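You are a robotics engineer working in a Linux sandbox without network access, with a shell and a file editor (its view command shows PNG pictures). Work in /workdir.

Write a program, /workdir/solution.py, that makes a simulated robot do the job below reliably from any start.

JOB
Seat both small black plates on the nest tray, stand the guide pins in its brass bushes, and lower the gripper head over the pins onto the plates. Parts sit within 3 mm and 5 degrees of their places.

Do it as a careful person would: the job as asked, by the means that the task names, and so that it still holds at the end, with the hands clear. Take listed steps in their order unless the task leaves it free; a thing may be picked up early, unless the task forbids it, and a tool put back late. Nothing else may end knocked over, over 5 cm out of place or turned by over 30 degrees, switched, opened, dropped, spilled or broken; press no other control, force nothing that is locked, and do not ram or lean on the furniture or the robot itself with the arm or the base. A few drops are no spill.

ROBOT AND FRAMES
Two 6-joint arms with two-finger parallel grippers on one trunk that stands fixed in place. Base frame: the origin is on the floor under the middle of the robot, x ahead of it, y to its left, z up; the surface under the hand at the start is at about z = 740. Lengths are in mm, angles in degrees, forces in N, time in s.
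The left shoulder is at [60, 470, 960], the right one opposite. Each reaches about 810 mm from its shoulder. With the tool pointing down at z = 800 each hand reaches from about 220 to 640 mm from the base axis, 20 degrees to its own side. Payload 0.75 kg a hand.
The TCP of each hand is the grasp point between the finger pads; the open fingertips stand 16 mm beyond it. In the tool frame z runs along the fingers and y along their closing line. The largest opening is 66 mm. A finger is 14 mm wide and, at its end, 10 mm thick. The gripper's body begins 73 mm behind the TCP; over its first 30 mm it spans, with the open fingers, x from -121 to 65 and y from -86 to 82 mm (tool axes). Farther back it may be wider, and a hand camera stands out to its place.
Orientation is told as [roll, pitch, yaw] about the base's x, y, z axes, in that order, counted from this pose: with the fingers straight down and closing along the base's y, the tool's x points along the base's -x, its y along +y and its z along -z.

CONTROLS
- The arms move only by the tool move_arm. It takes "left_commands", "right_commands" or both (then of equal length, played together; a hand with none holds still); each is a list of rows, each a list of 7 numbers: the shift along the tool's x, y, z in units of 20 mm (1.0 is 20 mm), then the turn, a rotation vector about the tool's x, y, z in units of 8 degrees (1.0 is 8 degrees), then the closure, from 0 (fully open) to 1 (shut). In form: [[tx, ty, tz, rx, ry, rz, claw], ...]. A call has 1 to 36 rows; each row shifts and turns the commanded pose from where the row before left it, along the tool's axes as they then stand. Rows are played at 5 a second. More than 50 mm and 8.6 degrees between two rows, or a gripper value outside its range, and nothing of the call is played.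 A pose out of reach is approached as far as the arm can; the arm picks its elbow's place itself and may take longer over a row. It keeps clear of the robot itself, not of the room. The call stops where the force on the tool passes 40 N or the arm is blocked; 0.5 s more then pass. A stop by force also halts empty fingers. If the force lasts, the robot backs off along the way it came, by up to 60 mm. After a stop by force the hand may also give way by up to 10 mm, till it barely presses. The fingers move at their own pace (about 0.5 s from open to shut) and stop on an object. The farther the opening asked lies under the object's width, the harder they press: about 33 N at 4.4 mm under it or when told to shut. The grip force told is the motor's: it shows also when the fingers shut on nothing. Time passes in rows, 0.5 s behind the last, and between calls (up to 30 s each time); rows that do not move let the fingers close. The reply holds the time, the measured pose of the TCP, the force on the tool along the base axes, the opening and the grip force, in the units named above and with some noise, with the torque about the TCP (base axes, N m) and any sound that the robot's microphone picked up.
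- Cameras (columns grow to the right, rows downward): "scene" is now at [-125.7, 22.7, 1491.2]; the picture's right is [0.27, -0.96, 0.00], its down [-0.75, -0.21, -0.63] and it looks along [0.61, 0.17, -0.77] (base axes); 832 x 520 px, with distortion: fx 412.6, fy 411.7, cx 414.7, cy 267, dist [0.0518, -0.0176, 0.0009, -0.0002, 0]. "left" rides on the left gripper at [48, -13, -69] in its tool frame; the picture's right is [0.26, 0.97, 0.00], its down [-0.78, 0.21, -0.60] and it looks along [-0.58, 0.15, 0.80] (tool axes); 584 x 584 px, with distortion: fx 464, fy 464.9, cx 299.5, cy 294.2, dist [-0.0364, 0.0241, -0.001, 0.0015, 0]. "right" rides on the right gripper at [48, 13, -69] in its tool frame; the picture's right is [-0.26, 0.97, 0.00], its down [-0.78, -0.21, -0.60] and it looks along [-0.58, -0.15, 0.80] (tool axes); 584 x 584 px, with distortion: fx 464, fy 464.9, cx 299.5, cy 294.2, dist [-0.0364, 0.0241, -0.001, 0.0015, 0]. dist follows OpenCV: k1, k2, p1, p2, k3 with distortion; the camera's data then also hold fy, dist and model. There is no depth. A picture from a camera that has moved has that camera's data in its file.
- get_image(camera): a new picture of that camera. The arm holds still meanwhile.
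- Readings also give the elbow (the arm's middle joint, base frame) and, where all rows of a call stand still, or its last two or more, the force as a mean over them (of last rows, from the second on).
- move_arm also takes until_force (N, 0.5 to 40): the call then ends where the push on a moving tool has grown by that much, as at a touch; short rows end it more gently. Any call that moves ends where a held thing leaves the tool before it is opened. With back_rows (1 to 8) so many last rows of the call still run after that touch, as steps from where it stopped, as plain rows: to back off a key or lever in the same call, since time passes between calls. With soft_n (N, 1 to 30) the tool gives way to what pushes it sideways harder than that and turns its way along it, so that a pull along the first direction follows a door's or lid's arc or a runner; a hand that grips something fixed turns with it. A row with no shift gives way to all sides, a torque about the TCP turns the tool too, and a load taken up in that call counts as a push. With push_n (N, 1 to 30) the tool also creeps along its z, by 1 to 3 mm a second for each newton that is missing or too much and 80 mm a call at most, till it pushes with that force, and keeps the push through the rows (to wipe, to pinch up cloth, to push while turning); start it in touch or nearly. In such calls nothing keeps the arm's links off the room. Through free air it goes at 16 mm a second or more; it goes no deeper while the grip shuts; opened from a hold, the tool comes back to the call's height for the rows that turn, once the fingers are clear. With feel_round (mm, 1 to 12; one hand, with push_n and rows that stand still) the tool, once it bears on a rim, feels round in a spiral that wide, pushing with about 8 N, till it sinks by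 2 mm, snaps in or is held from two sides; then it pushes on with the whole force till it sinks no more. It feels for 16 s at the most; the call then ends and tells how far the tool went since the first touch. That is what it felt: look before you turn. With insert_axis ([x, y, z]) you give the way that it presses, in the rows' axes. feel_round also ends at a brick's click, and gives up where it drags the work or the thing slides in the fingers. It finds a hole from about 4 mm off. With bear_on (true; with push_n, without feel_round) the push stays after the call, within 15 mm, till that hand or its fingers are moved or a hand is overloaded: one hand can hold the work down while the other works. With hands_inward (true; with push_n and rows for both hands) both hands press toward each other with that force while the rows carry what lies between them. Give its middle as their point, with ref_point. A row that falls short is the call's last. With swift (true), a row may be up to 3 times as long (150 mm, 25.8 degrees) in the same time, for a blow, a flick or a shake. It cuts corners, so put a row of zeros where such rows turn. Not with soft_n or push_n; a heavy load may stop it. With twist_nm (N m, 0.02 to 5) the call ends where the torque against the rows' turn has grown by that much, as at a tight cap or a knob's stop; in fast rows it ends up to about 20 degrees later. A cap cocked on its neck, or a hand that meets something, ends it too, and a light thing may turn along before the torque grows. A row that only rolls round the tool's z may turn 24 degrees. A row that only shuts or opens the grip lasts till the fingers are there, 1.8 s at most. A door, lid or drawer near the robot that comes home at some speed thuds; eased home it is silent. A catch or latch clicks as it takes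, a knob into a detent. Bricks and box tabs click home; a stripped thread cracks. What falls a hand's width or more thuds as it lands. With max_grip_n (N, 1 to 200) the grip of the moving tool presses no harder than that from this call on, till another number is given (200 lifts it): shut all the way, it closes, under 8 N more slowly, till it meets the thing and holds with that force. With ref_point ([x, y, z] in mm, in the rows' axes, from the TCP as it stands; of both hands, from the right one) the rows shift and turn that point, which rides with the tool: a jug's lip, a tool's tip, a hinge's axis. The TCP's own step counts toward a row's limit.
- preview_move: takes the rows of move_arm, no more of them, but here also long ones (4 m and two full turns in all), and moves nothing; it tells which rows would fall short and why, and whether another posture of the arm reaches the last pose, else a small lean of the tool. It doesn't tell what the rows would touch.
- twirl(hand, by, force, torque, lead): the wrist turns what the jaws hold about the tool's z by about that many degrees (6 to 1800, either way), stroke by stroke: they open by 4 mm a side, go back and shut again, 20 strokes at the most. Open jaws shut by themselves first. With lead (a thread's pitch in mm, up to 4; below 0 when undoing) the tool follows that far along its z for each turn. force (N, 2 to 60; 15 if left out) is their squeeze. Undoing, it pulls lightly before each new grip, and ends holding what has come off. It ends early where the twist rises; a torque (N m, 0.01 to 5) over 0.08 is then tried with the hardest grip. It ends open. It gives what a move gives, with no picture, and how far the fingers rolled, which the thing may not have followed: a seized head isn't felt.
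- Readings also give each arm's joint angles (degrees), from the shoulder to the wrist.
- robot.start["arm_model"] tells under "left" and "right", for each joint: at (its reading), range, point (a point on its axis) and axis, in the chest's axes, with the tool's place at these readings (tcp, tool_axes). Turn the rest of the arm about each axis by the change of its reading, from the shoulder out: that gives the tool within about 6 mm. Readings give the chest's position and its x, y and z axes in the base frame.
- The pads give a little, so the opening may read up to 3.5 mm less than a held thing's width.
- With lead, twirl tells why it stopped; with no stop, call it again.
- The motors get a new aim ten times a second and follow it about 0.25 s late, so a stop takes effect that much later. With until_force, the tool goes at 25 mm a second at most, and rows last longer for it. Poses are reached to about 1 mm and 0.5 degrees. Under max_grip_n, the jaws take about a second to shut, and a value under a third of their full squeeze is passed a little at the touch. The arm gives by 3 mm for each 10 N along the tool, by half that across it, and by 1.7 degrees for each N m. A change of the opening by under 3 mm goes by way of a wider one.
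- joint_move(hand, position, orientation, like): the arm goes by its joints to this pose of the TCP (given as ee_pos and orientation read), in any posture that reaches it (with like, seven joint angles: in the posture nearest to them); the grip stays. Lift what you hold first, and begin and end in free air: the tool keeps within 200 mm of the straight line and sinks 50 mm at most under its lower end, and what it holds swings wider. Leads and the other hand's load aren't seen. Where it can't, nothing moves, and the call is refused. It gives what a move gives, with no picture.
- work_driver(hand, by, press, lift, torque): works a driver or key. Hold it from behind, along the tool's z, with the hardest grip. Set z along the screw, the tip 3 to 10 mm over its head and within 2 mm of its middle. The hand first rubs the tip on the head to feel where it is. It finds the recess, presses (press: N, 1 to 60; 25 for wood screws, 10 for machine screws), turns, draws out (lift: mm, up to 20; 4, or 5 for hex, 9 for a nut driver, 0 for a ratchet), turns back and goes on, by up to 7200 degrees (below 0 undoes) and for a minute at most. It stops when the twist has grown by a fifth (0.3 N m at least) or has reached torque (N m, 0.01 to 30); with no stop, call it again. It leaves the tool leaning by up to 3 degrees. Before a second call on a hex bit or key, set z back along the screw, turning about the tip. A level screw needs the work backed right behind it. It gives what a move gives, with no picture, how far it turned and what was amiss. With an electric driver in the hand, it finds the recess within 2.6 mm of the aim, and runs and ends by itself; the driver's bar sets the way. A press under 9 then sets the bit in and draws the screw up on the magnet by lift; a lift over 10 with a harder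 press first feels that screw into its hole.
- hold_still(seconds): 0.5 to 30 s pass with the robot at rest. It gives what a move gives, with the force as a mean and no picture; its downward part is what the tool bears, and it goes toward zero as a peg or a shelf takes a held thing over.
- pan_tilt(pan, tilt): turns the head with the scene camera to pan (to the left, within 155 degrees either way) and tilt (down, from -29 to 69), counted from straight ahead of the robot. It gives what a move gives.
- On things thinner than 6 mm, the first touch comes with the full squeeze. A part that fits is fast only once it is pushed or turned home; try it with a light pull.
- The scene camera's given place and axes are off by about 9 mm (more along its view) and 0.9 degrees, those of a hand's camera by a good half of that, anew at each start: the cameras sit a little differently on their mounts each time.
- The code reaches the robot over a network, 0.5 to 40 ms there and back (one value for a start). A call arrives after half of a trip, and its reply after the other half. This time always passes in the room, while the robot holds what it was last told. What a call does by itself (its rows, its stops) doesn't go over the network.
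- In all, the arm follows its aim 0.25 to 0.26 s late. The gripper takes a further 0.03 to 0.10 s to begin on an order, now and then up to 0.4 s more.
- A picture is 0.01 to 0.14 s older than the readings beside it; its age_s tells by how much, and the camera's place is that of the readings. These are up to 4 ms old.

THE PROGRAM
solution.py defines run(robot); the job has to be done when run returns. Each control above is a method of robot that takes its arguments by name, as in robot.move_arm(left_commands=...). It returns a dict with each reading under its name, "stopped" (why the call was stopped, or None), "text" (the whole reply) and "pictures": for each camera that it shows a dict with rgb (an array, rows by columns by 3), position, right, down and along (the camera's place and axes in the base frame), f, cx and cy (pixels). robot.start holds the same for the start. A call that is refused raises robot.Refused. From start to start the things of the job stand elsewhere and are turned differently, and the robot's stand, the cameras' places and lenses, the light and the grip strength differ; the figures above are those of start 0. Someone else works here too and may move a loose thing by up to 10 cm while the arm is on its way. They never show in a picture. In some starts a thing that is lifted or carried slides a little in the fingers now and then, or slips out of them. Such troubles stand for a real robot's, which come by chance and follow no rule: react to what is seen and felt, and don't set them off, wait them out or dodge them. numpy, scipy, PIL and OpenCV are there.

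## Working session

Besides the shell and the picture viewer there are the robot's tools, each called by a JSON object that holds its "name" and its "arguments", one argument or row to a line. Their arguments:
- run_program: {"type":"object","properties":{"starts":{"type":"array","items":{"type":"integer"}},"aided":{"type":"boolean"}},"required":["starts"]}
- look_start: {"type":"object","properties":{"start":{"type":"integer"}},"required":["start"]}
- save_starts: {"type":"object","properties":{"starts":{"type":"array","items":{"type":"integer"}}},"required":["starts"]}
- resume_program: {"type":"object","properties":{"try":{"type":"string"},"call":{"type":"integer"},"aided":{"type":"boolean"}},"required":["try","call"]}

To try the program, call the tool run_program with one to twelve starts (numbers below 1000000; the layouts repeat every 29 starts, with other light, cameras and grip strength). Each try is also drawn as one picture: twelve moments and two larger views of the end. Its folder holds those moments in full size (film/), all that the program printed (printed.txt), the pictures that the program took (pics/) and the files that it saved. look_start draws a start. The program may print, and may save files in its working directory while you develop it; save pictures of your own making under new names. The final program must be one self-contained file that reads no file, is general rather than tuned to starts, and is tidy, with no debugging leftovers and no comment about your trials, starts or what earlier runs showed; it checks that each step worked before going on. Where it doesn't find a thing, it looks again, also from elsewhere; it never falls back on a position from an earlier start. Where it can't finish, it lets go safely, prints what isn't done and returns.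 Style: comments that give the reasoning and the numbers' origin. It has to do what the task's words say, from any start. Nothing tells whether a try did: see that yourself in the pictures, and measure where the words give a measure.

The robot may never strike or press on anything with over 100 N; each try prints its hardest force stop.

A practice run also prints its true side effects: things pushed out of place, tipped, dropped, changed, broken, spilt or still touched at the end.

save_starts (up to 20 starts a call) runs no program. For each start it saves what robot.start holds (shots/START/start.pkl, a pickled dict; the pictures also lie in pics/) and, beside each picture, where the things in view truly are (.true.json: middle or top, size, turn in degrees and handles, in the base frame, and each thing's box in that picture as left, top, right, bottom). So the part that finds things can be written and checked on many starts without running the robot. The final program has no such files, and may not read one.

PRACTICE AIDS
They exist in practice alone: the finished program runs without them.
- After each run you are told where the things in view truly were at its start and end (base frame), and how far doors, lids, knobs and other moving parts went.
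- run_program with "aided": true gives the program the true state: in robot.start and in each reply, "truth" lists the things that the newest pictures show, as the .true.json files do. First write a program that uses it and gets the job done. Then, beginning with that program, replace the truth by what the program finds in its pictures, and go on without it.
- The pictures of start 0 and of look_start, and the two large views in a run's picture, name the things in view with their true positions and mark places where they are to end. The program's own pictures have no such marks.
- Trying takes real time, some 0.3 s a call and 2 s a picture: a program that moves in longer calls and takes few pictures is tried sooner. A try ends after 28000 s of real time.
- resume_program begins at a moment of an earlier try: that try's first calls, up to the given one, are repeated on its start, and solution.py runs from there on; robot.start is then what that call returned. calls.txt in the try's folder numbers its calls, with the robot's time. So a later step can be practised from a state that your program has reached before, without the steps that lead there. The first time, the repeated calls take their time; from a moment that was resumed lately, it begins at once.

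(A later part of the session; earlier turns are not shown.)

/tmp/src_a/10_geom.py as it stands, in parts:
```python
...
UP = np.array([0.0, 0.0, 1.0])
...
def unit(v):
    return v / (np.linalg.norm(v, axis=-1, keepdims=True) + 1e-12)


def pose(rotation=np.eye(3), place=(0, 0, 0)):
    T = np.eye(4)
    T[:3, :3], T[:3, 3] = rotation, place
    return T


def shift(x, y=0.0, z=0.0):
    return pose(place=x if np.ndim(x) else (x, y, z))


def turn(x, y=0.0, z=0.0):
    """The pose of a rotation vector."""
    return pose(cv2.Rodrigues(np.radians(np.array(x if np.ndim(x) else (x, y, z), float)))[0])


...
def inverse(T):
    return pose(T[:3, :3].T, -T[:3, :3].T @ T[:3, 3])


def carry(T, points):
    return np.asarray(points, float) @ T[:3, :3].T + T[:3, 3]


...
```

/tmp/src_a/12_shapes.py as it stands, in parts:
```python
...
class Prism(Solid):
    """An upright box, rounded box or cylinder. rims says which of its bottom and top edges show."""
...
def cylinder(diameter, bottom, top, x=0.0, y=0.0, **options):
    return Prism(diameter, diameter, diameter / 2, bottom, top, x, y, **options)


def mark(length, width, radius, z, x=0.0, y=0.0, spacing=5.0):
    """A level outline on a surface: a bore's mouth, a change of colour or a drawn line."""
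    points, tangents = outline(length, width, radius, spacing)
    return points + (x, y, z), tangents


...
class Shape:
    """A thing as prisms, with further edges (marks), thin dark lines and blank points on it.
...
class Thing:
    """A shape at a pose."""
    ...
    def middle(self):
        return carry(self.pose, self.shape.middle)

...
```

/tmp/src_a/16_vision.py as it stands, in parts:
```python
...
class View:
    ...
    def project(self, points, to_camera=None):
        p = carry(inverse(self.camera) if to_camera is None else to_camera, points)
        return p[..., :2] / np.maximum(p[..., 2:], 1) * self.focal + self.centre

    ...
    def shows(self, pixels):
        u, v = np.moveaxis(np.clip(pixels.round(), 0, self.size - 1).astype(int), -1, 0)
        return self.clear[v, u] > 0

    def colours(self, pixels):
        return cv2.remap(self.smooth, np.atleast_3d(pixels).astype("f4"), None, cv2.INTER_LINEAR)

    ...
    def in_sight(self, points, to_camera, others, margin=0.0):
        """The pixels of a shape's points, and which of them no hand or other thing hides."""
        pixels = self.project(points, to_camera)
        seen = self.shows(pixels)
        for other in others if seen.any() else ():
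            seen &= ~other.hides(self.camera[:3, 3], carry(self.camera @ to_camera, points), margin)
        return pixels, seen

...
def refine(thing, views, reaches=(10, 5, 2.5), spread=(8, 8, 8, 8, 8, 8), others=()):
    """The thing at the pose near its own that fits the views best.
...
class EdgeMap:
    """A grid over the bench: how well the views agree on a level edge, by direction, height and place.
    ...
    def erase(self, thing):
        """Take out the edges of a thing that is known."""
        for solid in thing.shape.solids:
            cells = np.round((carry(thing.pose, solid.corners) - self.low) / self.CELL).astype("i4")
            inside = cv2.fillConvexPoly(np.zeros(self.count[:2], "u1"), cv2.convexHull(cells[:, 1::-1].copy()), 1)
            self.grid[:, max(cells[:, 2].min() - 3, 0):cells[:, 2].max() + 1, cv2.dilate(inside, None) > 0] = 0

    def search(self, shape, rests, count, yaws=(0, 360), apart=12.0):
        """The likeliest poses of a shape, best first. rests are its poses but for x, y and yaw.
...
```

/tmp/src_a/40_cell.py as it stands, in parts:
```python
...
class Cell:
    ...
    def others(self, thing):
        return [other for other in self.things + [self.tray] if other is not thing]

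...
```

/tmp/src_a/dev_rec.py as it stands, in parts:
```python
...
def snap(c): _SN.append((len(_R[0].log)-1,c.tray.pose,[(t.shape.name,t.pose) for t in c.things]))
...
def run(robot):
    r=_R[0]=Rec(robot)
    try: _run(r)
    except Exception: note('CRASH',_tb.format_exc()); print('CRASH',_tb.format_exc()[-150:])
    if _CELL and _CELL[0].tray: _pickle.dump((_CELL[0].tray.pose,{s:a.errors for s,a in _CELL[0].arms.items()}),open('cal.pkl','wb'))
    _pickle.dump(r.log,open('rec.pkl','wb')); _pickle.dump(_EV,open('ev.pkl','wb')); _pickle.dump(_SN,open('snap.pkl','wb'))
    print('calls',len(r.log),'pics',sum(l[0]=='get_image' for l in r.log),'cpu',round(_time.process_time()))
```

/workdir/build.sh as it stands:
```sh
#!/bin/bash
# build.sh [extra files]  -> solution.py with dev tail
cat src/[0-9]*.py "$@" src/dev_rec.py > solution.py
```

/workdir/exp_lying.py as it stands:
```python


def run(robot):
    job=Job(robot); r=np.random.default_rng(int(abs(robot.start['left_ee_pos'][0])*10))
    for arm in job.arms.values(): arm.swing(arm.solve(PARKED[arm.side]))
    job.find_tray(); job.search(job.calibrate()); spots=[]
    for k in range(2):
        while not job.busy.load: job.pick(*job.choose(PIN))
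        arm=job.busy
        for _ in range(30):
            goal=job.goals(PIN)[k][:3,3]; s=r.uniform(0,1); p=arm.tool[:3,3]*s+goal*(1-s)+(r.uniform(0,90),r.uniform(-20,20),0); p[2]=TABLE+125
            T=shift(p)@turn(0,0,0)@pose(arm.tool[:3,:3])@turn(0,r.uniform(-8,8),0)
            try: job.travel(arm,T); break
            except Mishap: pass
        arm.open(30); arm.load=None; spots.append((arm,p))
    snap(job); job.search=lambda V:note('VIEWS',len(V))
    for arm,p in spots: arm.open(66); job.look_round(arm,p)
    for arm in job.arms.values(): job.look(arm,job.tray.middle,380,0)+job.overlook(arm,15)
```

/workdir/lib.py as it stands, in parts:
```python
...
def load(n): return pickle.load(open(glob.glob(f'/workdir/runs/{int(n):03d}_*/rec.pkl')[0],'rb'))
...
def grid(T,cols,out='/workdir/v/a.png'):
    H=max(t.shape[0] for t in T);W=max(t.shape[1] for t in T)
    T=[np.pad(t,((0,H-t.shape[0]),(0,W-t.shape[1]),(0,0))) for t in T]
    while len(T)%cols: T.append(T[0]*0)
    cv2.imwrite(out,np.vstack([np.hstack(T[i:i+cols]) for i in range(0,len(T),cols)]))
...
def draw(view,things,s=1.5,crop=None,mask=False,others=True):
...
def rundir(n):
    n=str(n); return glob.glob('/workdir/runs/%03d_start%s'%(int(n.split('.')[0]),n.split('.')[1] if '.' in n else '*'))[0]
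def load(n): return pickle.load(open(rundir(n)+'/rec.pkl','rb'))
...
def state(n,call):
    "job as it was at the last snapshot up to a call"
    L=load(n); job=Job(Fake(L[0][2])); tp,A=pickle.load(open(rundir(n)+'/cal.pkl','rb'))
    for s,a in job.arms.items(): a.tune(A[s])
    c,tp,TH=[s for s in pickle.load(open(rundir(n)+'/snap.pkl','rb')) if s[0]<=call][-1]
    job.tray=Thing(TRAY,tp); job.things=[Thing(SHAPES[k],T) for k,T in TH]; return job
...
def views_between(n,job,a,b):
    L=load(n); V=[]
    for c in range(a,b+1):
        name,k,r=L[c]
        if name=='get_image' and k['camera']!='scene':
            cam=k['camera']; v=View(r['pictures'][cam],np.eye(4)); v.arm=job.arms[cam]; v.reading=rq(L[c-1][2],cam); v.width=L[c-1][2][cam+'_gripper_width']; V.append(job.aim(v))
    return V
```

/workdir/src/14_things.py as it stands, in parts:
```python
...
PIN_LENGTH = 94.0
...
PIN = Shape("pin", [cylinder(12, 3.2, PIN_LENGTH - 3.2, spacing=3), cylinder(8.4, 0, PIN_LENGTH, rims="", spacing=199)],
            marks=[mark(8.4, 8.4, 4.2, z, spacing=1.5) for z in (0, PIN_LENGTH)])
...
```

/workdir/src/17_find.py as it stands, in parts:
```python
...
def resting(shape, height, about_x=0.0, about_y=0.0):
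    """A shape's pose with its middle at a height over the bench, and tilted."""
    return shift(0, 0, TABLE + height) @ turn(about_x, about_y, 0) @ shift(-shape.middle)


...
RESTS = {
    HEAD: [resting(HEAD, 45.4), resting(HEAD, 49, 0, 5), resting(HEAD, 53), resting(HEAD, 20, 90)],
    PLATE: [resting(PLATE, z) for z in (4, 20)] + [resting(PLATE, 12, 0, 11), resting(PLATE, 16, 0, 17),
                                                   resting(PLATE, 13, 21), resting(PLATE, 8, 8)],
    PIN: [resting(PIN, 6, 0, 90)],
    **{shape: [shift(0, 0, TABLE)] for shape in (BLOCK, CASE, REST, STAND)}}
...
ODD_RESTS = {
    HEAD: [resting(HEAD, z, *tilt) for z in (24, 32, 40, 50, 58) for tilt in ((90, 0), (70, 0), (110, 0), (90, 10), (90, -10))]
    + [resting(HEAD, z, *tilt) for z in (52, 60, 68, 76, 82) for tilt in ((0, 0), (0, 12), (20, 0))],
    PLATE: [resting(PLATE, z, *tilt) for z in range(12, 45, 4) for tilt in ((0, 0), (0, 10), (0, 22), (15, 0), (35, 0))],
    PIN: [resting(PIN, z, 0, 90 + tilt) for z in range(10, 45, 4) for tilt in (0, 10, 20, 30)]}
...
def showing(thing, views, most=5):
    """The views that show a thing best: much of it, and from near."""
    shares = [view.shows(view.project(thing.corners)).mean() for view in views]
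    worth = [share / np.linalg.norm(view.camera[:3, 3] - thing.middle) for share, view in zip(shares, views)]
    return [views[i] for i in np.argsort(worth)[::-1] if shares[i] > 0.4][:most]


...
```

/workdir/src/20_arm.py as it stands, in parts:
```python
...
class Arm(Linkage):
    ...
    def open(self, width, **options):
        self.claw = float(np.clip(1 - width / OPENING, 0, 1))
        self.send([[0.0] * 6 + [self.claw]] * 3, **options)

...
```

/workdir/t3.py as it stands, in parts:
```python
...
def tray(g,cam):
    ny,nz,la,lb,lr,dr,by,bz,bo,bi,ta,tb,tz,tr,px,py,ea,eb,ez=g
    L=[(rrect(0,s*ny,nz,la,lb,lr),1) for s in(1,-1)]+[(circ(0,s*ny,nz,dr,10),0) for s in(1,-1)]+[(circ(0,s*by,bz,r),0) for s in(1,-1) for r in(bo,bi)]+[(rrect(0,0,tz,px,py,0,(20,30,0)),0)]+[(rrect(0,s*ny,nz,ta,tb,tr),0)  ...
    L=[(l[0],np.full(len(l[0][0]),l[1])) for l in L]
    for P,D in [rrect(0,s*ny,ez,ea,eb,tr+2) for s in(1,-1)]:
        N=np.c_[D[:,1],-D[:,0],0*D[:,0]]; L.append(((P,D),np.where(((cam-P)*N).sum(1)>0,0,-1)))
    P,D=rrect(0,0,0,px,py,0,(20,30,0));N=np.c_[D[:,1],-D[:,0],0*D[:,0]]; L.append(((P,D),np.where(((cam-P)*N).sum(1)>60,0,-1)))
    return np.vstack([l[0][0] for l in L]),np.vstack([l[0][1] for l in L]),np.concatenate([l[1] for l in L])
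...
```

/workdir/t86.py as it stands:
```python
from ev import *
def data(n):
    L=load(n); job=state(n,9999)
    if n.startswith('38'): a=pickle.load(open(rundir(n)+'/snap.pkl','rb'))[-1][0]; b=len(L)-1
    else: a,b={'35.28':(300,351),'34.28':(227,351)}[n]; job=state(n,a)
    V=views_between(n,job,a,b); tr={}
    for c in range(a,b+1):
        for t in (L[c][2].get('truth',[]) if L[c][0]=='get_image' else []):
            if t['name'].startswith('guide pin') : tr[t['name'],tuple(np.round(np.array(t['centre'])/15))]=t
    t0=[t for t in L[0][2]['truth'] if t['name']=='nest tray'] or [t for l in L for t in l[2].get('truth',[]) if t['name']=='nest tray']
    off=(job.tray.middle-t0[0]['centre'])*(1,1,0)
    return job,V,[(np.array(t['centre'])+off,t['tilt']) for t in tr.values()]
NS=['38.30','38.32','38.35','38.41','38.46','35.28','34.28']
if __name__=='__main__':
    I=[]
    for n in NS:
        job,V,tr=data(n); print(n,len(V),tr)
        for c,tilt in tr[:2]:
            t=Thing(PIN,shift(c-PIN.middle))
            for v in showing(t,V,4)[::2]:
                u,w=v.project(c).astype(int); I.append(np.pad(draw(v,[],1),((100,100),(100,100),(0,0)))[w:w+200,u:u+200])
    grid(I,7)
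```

```bash
cd /workdir && ./build.sh && cat lib.py ev.py && time python t86.py
```

```text
import glob,pickle,sys
for _f in sorted(glob.glob('/workdir/src/[0-9]*.py')): exec(compile(open(_f).read(),_f,'exec'))
np.set_printoptions(suppress=True,precision=2,linewidth=190)
def load(n): return pickle.load(open(glob.glob(f'/workdir/runs/{int(n):03d}_*/rec.pkl')[0],'rb'))
def rq(r,h): return np.delete(np.array(r[h+'_joint angles'],float),2)
def grid(T,cols,out='/workdir/v/a.png'):
    H=max(t.shape[0] for t in T);W=max(t.shape[1] for t in T)
    T=[np.pad(t,((0,H-t.shape[0]),(0,W-t.shape[1]),(0,0))) for t in T]
    while len(T)%cols: T.append(T[0]*0)
    cv2.imwrite(out,np.vstack([np.hstack(T[i:i+cols]) for i in range(0,len(T),cols)]))
def pics(n):
    "list of (camera, shot, last reply, truth)"
    out=[];L=load(n);last=L[0][2]
    for name,k,r in L[1:]:
        if name=='get_image': out.append((k['camera'],r['pictures'][k['camera']],last,r.get('truth')))
        elif 'left_ee_pos' in r: last=r
    return out
def given(shot): return pose(Rotation.from_matrix(np.array([shot['right'],shot['down'],shot['along']]).T).as_matrix(),shot['position'])
def draw(view,things,s=1.5,crop=None,mask=False,others=True):
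    im=view.rgb[...,::-1].copy()
    if mask: im[view.clear==0,2]=120
    im=cv2.resize(im,None,fx=s,fy=s,interpolation=cv2.INTER_CUBIC); A=[]
    for t in things:
        P,uv,n,off,cl=view.match(t.shape,inverse(view.camera)@t.pose,2.0,[o for o in things if o is not t] if others else ()); A+=list(uv); off=np.where(cl>0,abs(off),9).min(1)
        for p,o in zip(uv,off): cv2.circle(im,tuple(np.round(((p+.5)*s-.5)*16).astype(int)),int(12+s*3),(0,0,255) if abs(o)<1 else (255,255,0),-1,cv2.LINE_AA,4)
    if crop and len(A):
        a=np.maximum(np.min(A,0)-crop,0)*s;b=(np.max(A,0)+crop)*s; im=im[int(a[1]):int(b[1]),int(a[0]):int(b[0])]
    return im
import os
def rundir(n):
    n=str(n); return glob.glob('/workdir/runs/%03d_start%s'%(int(n.split('.')[0]),n.split('.')[1] if '.' in n else '*'))[0]
def load(n): return pickle.load(open(rundir(n)+'/rec.pkl','rb'))
class Fake:
    def __init__(s,start): s.start=start
def views_of(n,cell):
    V=[]; tr={}
    for t in load(n)[0][2].get('truth',[]): tr[(t['name'],tuple(t['centre']))]=t
    for cam,shot,r,truth in pics(n):
        for t in truth or []: tr[(t['name'],tuple(t['centre']))]=t
        if cam=='scene': cell.scene=View(shot,given(shot)); continue
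        v=View(shot,np.eye(4)); v.arm=cell.arms[cam]; v.reading=rq(r,cam); v.width=r[cam+'_gripper_width']; V.append(cell.aim(v))
    return V,list(tr.values())
def survey(n):
    "cell with the run's calibration, its hand views, truth"
    L=load(n); cell=Cell(Fake(L[0][2])); tp,A=pickle.load(open(rundir(n)+'/cal.pkl','rb')); cell.tray=Thing(TRAY,tp)
    for s,a in cell.arms.items(): a.tune(A[s])
    return (cell,*views_of(n,cell))
def savecal(cell,f='cal.pkl'): pickle.dump((cell.tray.pose,{s:a.errors for s,a in cell.arms.items()}),open(f,'wb'))
SETS=['12.0']+['13.%d'%s for s in(1,9,10,12,13,20,23,24,26)]
SHAPES={s.name:s for s in (TRAY,PLATE,PIN,HEAD,BLOCK,CASE,REST,STAND)}
def state(n,call):
    "job as it was at the last snapshot up to a call"
    L=load(n); job=Job(Fake(L[0][2])); tp,A=pickle.load(open(rundir(n)+'/cal.pkl','rb'))
    for s,a in job.arms.items(): a.tune(A[s])
    c,tp,TH=[s for s in pickle.load(open(rundir(n)+'/snap.pkl','rb')) if s[0]<=call][-1]
    job.tray=Thing(TRAY,tp); job.things=[Thing(SHAPES[k],T) for k,T in TH]; return job
def note(*a):
    if os.environ.get('V'): print(*a)
def keep(*a): pass
def snap(*a): pass
def truth(*a): pass
def views_between(n,job,a,b):
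    L=load(n); V=[]
    for c in range(a,b+1):
        name,k,r=L[c]
        if name=='get_image' and k['camera']!='scene':
            cam=k['camera']; v=View(r['pictures'][cam],np.eye(4)); v.arm=job.arms[cam]; v.reading=rq(L[c-1][2],cam); v.width=L[c-1][2][cam+'_gripper_width']; V.append(job.aim(v))
    return V
# ev.py run cols scale idx...  : fitted things drawn into the kept views
from lib import *
SH={s.name:s for s in(TRAY,PLATE,PIN,BLOCK,HEAD,STAND,REST,CASE)}
def events(n):
    out=[]
    for tag,call,rgb,focal,centre,clear,camera,th in pickle.load(open(rundir(n)+'/ev.pkl','rb')):
        v=View.__new__(View); v.rgb,v.focal,v.centre,v.clear,v.camera=rgb,focal,centre,clear,camera; v.size=np.array(rgb.shape[1::-1]); v.smooth=cv2.GaussianBlur(rgb.astype('f4'),(0,0),.7)
        out.append((tag,call,v,[Thing(SH[a],b) for a,b in th]))
    return out
if __name__=='__main__':
    E=events(sys.argv[1])
    if len(sys.argv)<3: print([(i,e[0],e[1]) for i,e in enumerate(E)]); sys.exit()
    T=[]
    for a in sys.argv[4:]:
        bare=a.endswith('b'); a=a.rstrip('b')
        for tag,call,v,th in ([E[int(a)]] if a[0]!='c' else [e for e in E if e[1]==int(a[1:])][-1:]):
            im=draw(v,[] if bare else th,float(sys.argv[3])); cv2.putText(im,'%s %d'%(tag,call),(3,14),0,.5,(0,255,255),1); T.append(im)
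    grid(T,int(sys.argv[2]))
38.30 17 [(array([ 278.81, -146.35,  746.  ]), 90), (array([439.81, 237.65, 746.  ]), 90)]
38.32 17 [(array([262.96,  59.89, 746.  ]), 90), (array([380.96, 217.89, 818.  ]), 0)]
38.35 17 [(array([460.63,  31.96, 746.  ]), 90), (array([384.63, -23.04, 787.  ]), 0)]
38.41 17 [(array([310.63,  79.14, 746.  ]), 90), (array([430.63,  51.14, 787.  ]), 0)]
38.46 17 [(array([318.96,   2.38, 771.  ]), 90), (array([359.96,  27.38, 767.  ]), 80)]
35.28 14 [(array([408.69, -58.86, 746.  ]), 90), (array([368.69, 173.14, 801.  ]), 0)]
34.28 36 [(array([ 323.38, -144.02,  792.  ]), 0), (array([365.38, 226.98, 787.  ]), 0)]
real	0m16.894s
user	0m14.564s
sys	0m2.441s
```

View /workdir/v/a.png

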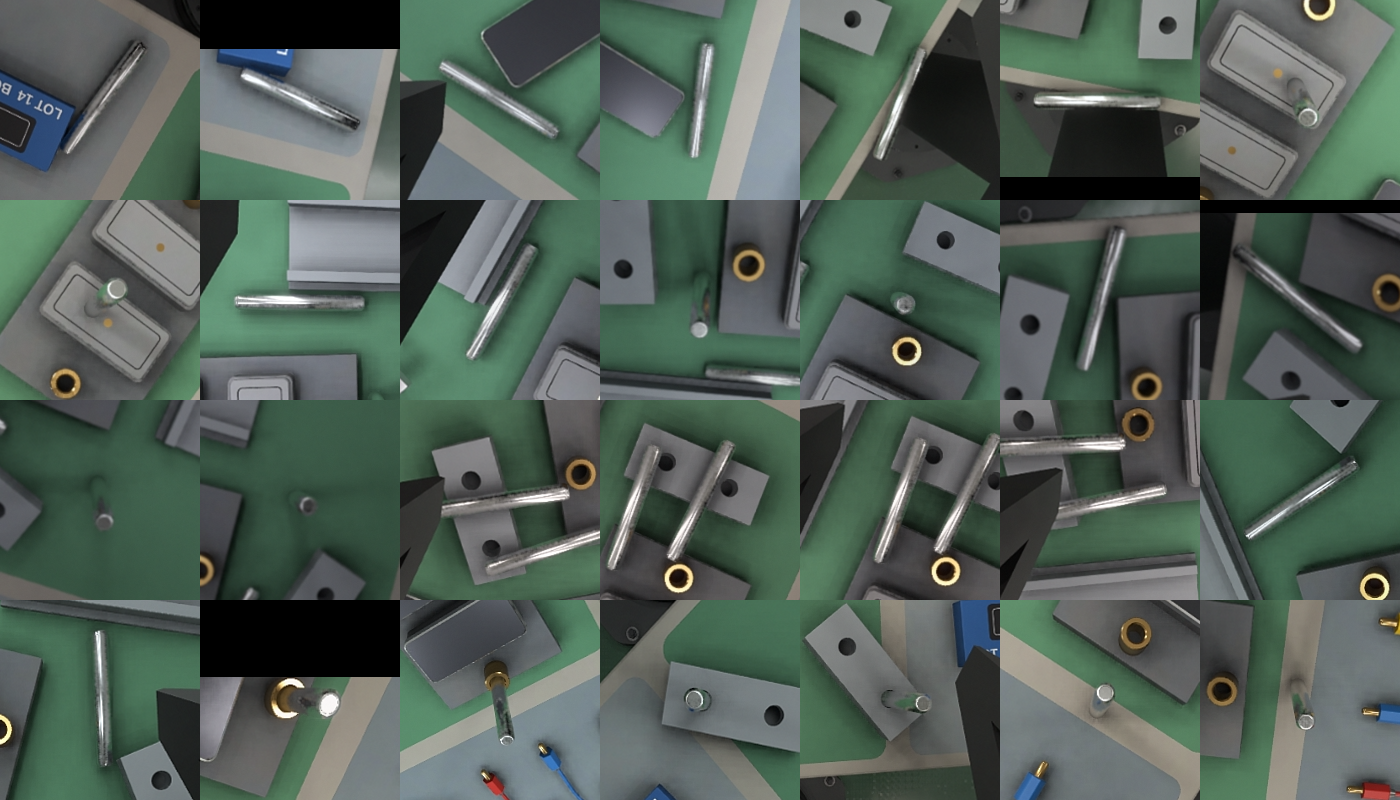

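```bash
cd /workdir && cat > t87.py <<'E'
from ev import *
def data(n):
    L=load(n); job=state(n,9999)
    if n.startswith('38'): a=pickle.load(open(rundir(n)+'/snap.pkl','rb'))[-1][0]; b=len(L)-1
    else: a,b={'35.28':(300,351),'34.28':(227,351)}[n]; job=state(n,a)
    V=views_between(n,job,a,b); tr={}
    for c in range(a,b+1):
        for t in (L[c][2].get('truth',[]) if L[c][0]=='get_image' else []):
            if t['name'].startswith('guide pin') : tr[t['name']]=t
    t0=[t for t in L[0][2]['truth'] if t['name']=='nest tray'] or [t for l in L for t in l[2].get('truth',[]) if t['name']=='nest tray']
    off=(job.tray.middle-t0[0]['centre'])*(1,1,0)
    return job,V,[(np.array(t['centre'])+off,t) for t in tr.values()]
NS=['38.30','38.32','38.35','38.41','38.46','35.28','34.28']
if __name__=='__main__':
    for n in NS[:3]:
        for c,t in data(n)[2]: print(n,t)
E
python t87.py
```

```text
38.30 {'name': 'guide pin', 'centre': [439.0, 240.0, 746.0], 'size': [12.0, 12.0, 94.0], 'yaw': -85.0, 'tilt': 90, 'foot_top_z': [738.0, 754.0]}
38.32 {'name': 'guide pin', 'centre': [380.0, 221.0, 818.0], 'size': [12.0, 12.0, 94.0], 'yaw': -79.0, 'tilt': 0, 'foot_top_z': [771.0, 865.0]}
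38.35 {'name': 'guide pin', 'centre': [386.0, -24.0, 787.0], 'size': [12.0, 12.0, 94.0], 'yaw': -86.0, 'tilt': 0, 'foot_top_z': [740.0, 834.0]}
```

```bash
cd /workdir && cat > t87.py <<'E'
from t86 import *
def rod(d,cut=1.5): return Shape("pin",[Prism(d,d,d/2,cut,PIN_LENGTH-cut,rims="",spacing=3)],marks=[mark(d-2,d-2,d/2-1,z,spacing=2) for z in (0,PIN_LENGTH)])
if __name__=='__main__':
  I=[];P={}
  for n in NS:
    job,V,tr=data(n); job.things=[t for t in job.things if t.shape is not PIN]
    for c,tilt in tr[:2]:
        if tilt<45: continue
        vs=showing(Thing(PIN,shift(c-PIN.middle)),V); O=job.others(None); S=rod(9.5)
        T=max([refine(Thing(S,shift(c)@turn(0,0,y)@turn(0,tilt,0)@shift(-PIN.middle)),vs,(8,4,2),(3,3,2,4,4,8),O) for y in range(0,360 if tilt<88 else 180,15)],key=lambda t:t.score)
        P[n,tuple(c)]=T.pose
        out=[]
        for S in [rod(d) for d in (8,9,10,11,12)]+[PIN]:
            t=refine(Thing(S,T.pose),vs,(4,2),(3,3,2,4,4,4),O); out.append((t.score,t.middle[2]-c[2]))
        print(n,np.array(out).T.round(2).tolist())
        v=vs[0]; u,w=v.project(c).astype(int); s=3
        I.append(np.pad(draw(v,[Thing(rod(12),T.pose)],s),((80*s,80*s),(80*s,80*s),(0,0)))[w*s:(w+160)*s,u*s:(u+160)*s])
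  grid(I,4); pickle.dump(P,open('/tmp/lying.pkl','wb'))
E
python t87.py
```

```text
38.30 [[0.83, 0.7, 0.71, 0.62, 0.69, 0.68], [-0.6, -0.5, -0.86, -0.19, -1.74, -1.57]]
38.30 [[0.68, 0.67, 0.58, 0.44, 0.6, 0.57], [0.29, -1.16, -2.36, -1.58, -3.47, -2.36]]
38.32 [[0.67, 0.58, 0.65, 0.68, 0.67, 0.59], [0.59, -0.79, -0.26, -0.59, -0.79, -0.23]]
38.35 [[0.75, 0.81, 0.82, 0.75, 0.64, 0.6], [-1.28, -1.04, -2.22, -2.53, -3.22, -1.84]]
38.41 [[0.65, 0.72, 0.69, 0.51, 0.53, 0.52], [1.89, 1.72, 0.49, -0.13, 0.68, 0.63]]
38.46 [[0.71, 0.73, 0.76, 0.76, 0.63, 0.65], [1.53, 1.11, 0.43, 0.44, -0.95, -0.73]]
38.46 [[0.73, 0.7, 0.7, 0.66, 0.54, 0.49], [-0.88, -2.37, -2.72, -3.3, -3.3, -3.86]]
35.28 [[0.79, 0.74, 0.58, 0.61, 0.63, 0.6], [-0.86, -2.52, -2.04, -2.05, -2.73, -1.54]]
```

View /workdir/v/a.png

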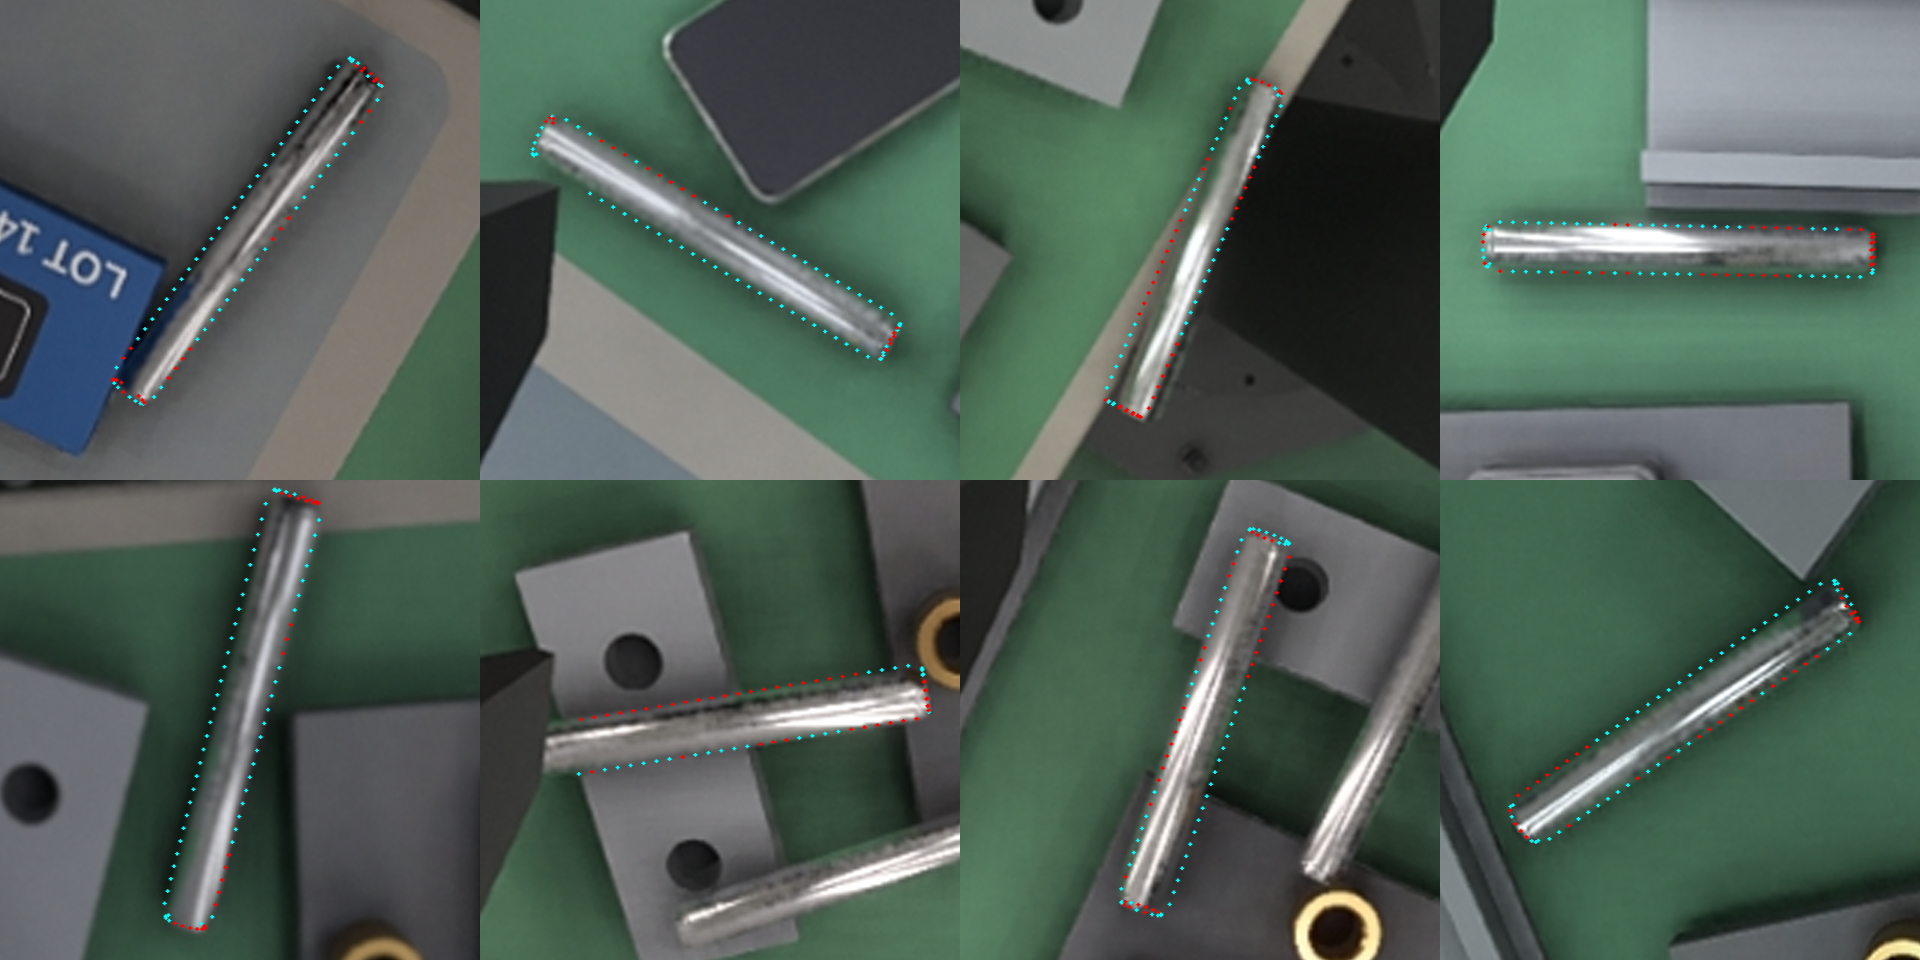

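```bash
cd /workdir && cat > t88.py <<'E'
from t86 import *
def top(ds): return Shape("pin",[cylinder(8,0,PIN_LENGTH-.5,rims="",spacing=999)],marks=[mark(d,d,d/2,PIN_LENGTH-dz,spacing=1.5) for d,dz in ds])
if __name__=='__main__':
  I=[]
  for n in NS:
    job,V,tr=data(n); job.things=[t for t in job.things if t.shape is not PIN]
    for c,tilt in tr[:2]:
        if tilt>45: continue
        T=shift(c-PIN.middle); O=job.others(None); vs=[v for v in V if v.shows(v.project(c+47*UP))]
        vs.sort(key=lambda v:np.linalg.norm(v.camera[:3,3]-c))
        out=[]
        for S in [top([(12,3.2)]),top([(9.5,0)]),top([(8.4,0),(12,3.2)]),PIN,top([(8.4,0)])]:
            t=refine(Thing(S,T),vs[:6],(8,4,2),(3,3,2,.1,.1,.1),O); out.append(t.score)
        print(n,len(vs),np.round(out,2),t.middle-c)
        for v in vs[:7]+[None]*(7-len(vs)):
            if v is None: I.append(np.zeros((240,240,3),'u1')); continue
            u,w=v.project(t.middle+47*UP).astype(int); s=4
            I.append(np.pad(draw(v,[],s),((30*s,30*s),(30*s,30*s),(0,0)))[w*s:(w+60)*s,u*s:(u+60)*s])
  grid(I,7)
E
python t88.py
```

```text
38.32 8 [0.65 0.92 0.7  0.78 0.85] [-0.29 -0.18  1.04]
38.35 8 [0.54 0.76 0.64 0.74 0.94] [-0.08  0.21  0.28]
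38.41 13 [0.51 0.83 0.59 0.43 0.76] [-0.75 -0.79 -0.47]
35.28 4 [0.65 0.84 0.77 0.79 0.86] [ 0.02 -0.   -0.67]
34.28 10 [0.79 0.86 0.82 0.8  0.89] [0.05 0.39 0.05]
34.28 7 [0.71 0.96 0.79 0.73 0.91] [-0.3   0.03 -0.48]
```

View /workdir/v/a.png

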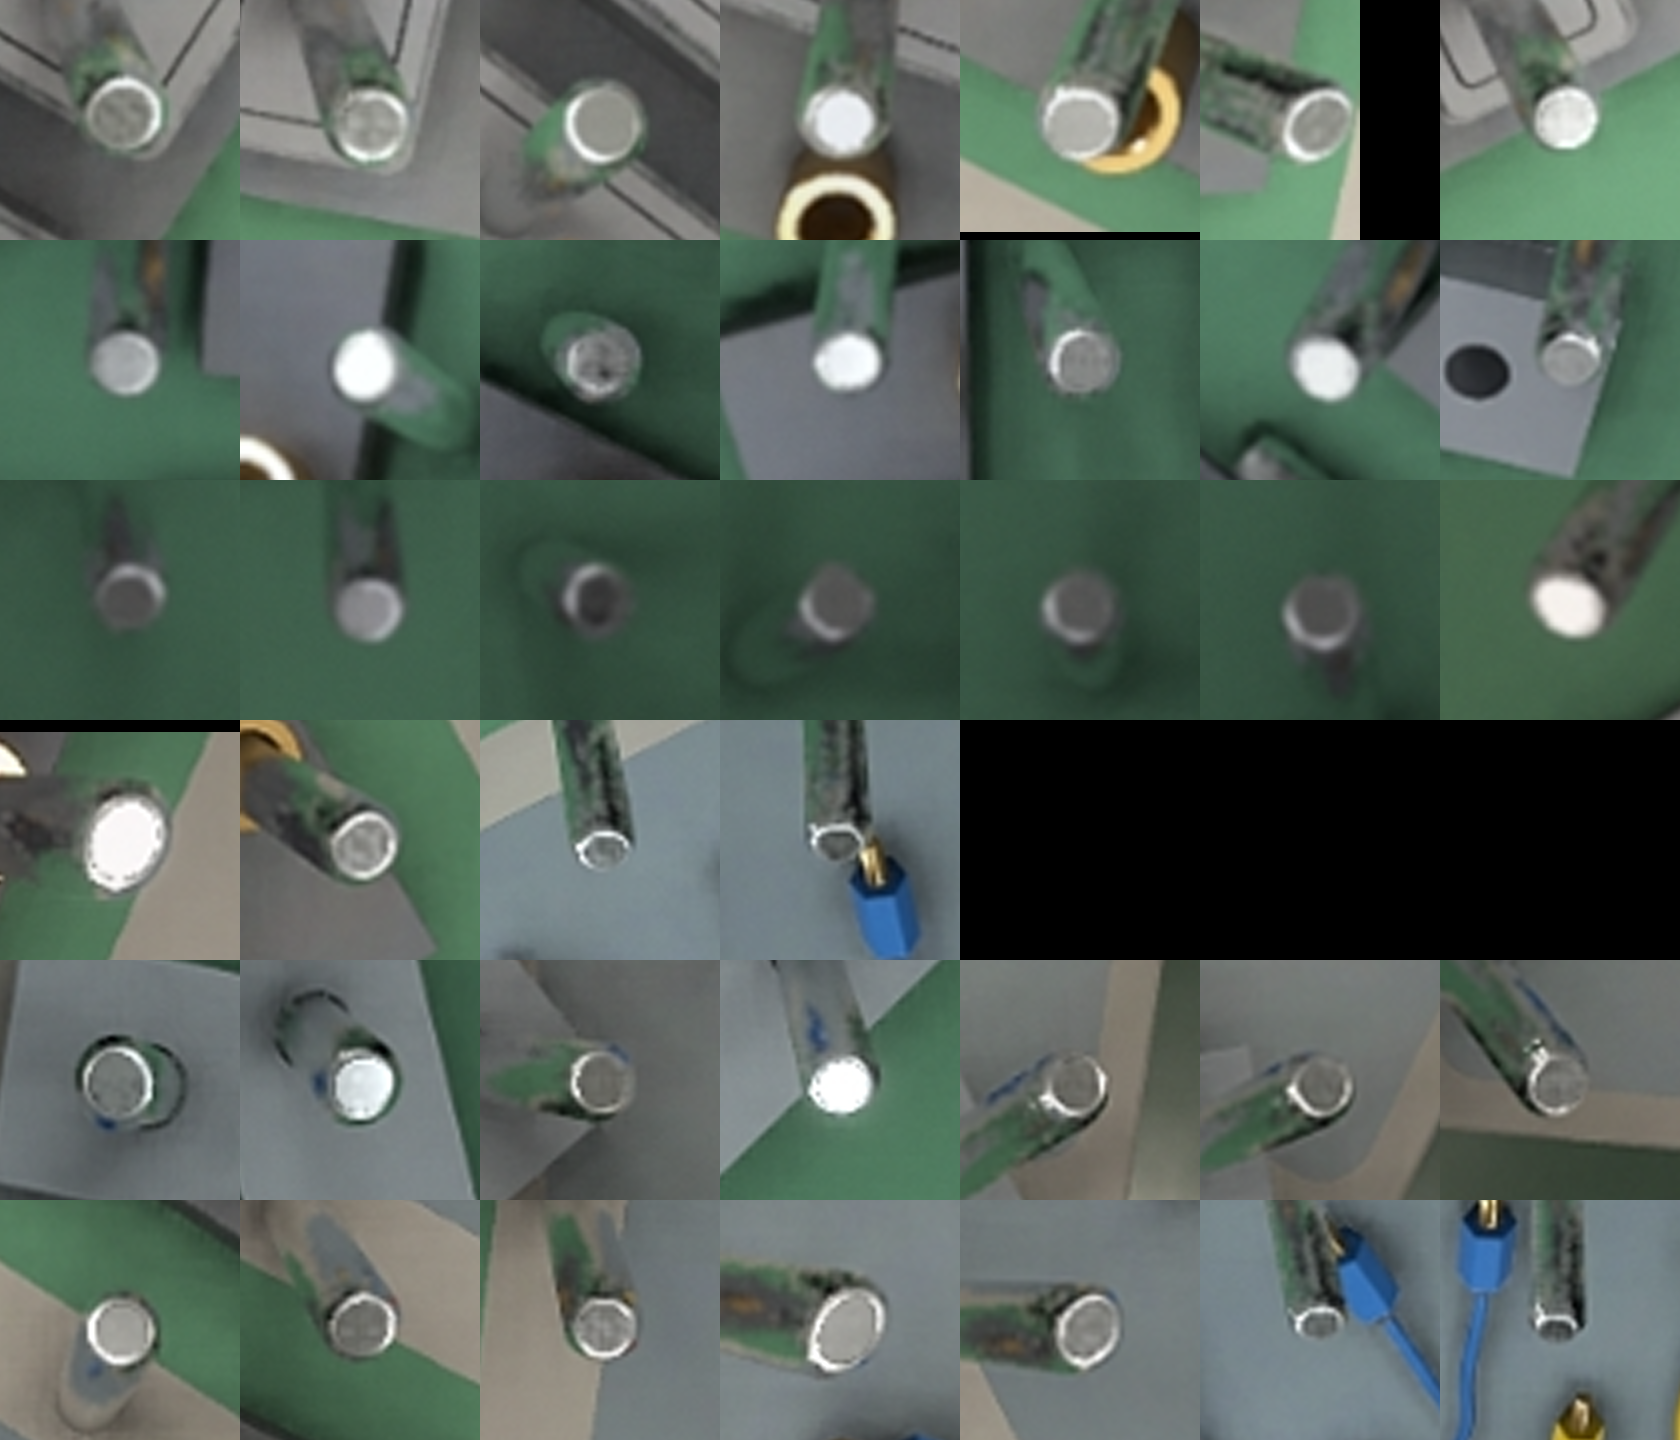

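```bash
cd /workdir && cat > t89.py <<'E'
from t86 import *
import time
ROD=Shape("pin",[cylinder(9,1.5,PIN_LENGTH-1.5,rims="",spacing=3)],marks=[mark(7,7,3.5,z,spacing=2) for z in (0,PIN_LENGTH)])
TOP=Shape("pin",[cylinder(8,0,PIN_LENGTH-.5,rims="",spacing=999)],marks=[mark(9,9,4.5,PIN_LENGTH,spacing=1.5)])
def ridge(t,views,others):
    H=[];E=[]
    for v in views:
        axis=carry(t.pose,[(0,0,z) for z in np.linspace(4,90,15)]); side=unit(np.cross(t.pose[:3,2],axis-v.camera[:3,3]))
        px,seen=v.in_sight(axis,inverse(v.camera),others)
        w=v.colours(v.project(axis[:,None]+side[:,None]*np.array([-7,-2.5,0,2.5,7])[:,None])).min(2)
        H+=list((w[:,1:4].mean(1)>1.1*w[:,[0,4]].max(1)+5)[seen])
    return np.mean(H) if H else 0
if __name__=='__main__':
  for n in NS:
    job,V,tr=data(n); job.things=[t for t in job.things if t.shape is not PIN]; O=job.others(None); t0=time.time()
    edges=EdgeMap(V,*(job.tray.pose[:3,3]+np.array([(-130,-460,-4),(440,220,136)])))
    for t in O: edges.erase(t)
    print(n,len(V),[(c.round().tolist(),t) for c,t in tr],round(time.time()-t0))
    for S,rests,spread in ((ROD,RESTS[PIN],(4,4,2,4,4,6)),(ROD,ODD_RESTS[PIN],(4,4,3,6,6,6)),(TOP,[resting(PIN,47+z) for z in range(0,40,4)],(3,3,3,.1,.1,.1))):
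        R=[]; t0=time.time()
        for k,g in enumerate(edges.search(S,rests,10,yaws=(0,1) if S is TOP else (0,360))):
            near=showing(g,V)
            if not near: continue
            t=refine(g,near,(8,4,2),spread,O); d=min(np.linalg.norm(t.middle-c) for c,_ in tr)
            R.append((d<7,k,round(float(g.score),2),round(t.score,2),round(ridge(t,near,O),2) if S is ROD else t.support,int(d)))
        key=lambda r:-(r[3]+r[4] if S is ROD else r[3])
        f=lambda R:' '.join('(%d %.2f %.2f %.2f d%d)'%r[1:] for r in sorted(R,key=key)[:3])
        print('   ','ROD' if S is ROD else 'TOP','T',f([r for r in R if r[0]]),'| F',f([r for r in R if not r[0]]),round(time.time()-t0))
E
python t89.py
```

```text
38.30 17 [([279.0, -146.0, 746.0], 90), ([440.0, 238.0, 746.0], 90)] 6
    ROD T (1 0.28 0.67 1.00 d0) | F (3 0.24 0.44 0.35 d8) (2 0.25 0.66 0.00 d135) (7 0.24 0.43 0.23 d187) 5
    ROD T  | F (1 0.54 0.81 0.00 d198) (5 0.42 0.77 0.00 d86) (8 0.39 0.77 0.00 d142) 8
    TOP T  | F (4 0.11 0.49 40.00 d218) (1 0.12 0.39 13.00 d248) (2 0.12 0.36 6.00 d312) 5
38.32 17 [([263.0, 60.0, 746.0], 90), ([381.0, 218.0, 818.0], 0)] 6
    ROD T (0 0.26 0.65 0.91 d2) | F (9 0.21 0.64 0.02 d390) (7 0.23 0.58 0.00 d262) (1 0.25 0.48 0.00 d308) 5
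    ROD T  | F (1 0.47 0.74 0.00 d51) (2 0.46 0.71 0.03 d65) (5 0.38 0.61 0.12 d342) 9
    TOP T (6 0.12 0.88 100.00 d0) | F (0 0.13 0.80 20.00 d191) (3 0.12 0.80 20.00 d173) (5 0.12 0.76 20.00 d206) 3
38.35 17 [([461.0, 32.0, 746.0], 90), ([385.0, -23.0, 787.0], 0)] 5
    ROD T (0 0.31 0.74 0.00 d6) | F (7 0.23 0.53 0.00 d345) (1 0.29 0.46 0.03 d37) (5 0.24 0.44 0.00 d298) 5
    ROD T  | F (1 0.52 0.71 0.00 d128) (2 0.51 0.68 0.00 d103) (0 0.54 0.66 0.00 d68) 9
    TOP T  | F (0 0.14 0.59 32.00 d399) (9 0.11 0.56 20.00 d253) (3 0.11 0.38 40.00 d227) 4
38.41 17 [([311.0, 79.0, 746.0], 90), ([431.0, 51.0, 787.0], 0)] 6
    ROD T (2 0.27 0.42 0.25 d6) | F (0 0.34 0.70 0.00 d221) (1 0.34 0.62 0.00 d229) (5 0.23 0.58 0.00 d338) 6
    ROD T  | F (7 0.40 0.50 0.70 d99) (2 0.51 0.74 0.00 d136) (0 0.57 0.73 0.00 d82) 9
    TOP T (1 0.14 0.80 100.00 d1) | F (6 0.12 0.80 20.00 d337) (5 0.12 0.76 20.00 d359) (2 0.13 0.67 25.00 d354) 3
38.46 17 [([319.0, 2.0, 771.0], 90), ([360.0, 27.0, 767.0], 80)] 6
    ROD T  | F (9 0.23 0.58 0.04 d422) (2 0.25 0.52 0.00 d390) (3 0.24 0.42 0.00 d63) 6
    ROD T  | F (6 0.42 0.70 0.09 d202) (0 0.55 0.73 0.00 d137) (5 0.43 0.72 0.00 d142) 8
    TOP T  | F (9 0.12 0.76 40.00 d387) (1 0.16 0.64 9.00 d314) (0 0.18 0.50 7.00 d301) 3
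35.28 14 [([409.0, -59.0, 746.0], 90), ([369.0, 173.0, 801.0], 0)] 4
    ROD T (0 0.30 0.72 0.95 d2) | F (9 0.24 0.70 0.00 d239) (8 0.25 0.67 0.00 d291) (5 0.26 0.48 0.00 d59) 5
    ROD T  | F (2 0.42 0.73 0.13 d194) (8 0.36 0.50 0.33 d296) (5 0.37 0.62 0.00 d200) 8
    TOP T  | F (2 0.13 0.80 20.00 d216) (1 0.13 0.68 17.00 d382) (6 0.12 0.32 20.00 d218) 3
34.28 36 [([323.0, -144.0, 792.0], 0), ([365.0, 227.0, 787.0], 0)] 10
    ROD T  | F (1 0.28 0.63 0.00 d271) (3 0.26 0.58 0.00 d210) (5 0.24 0.56 0.00 d293) 7
    ROD T  | F (0 0.47 0.70 0.09 d133) (9 0.32 0.53 0.15 d117) (7 0.35 0.50 0.16 d195) 10
    TOP T (4 0.12 0.95 100.00 d0) | F (9 0.11 0.76 40.00 d406) (0 0.17 0.43 9.00 d385) (8 0.11 0.36 6.00 d243) 4
```

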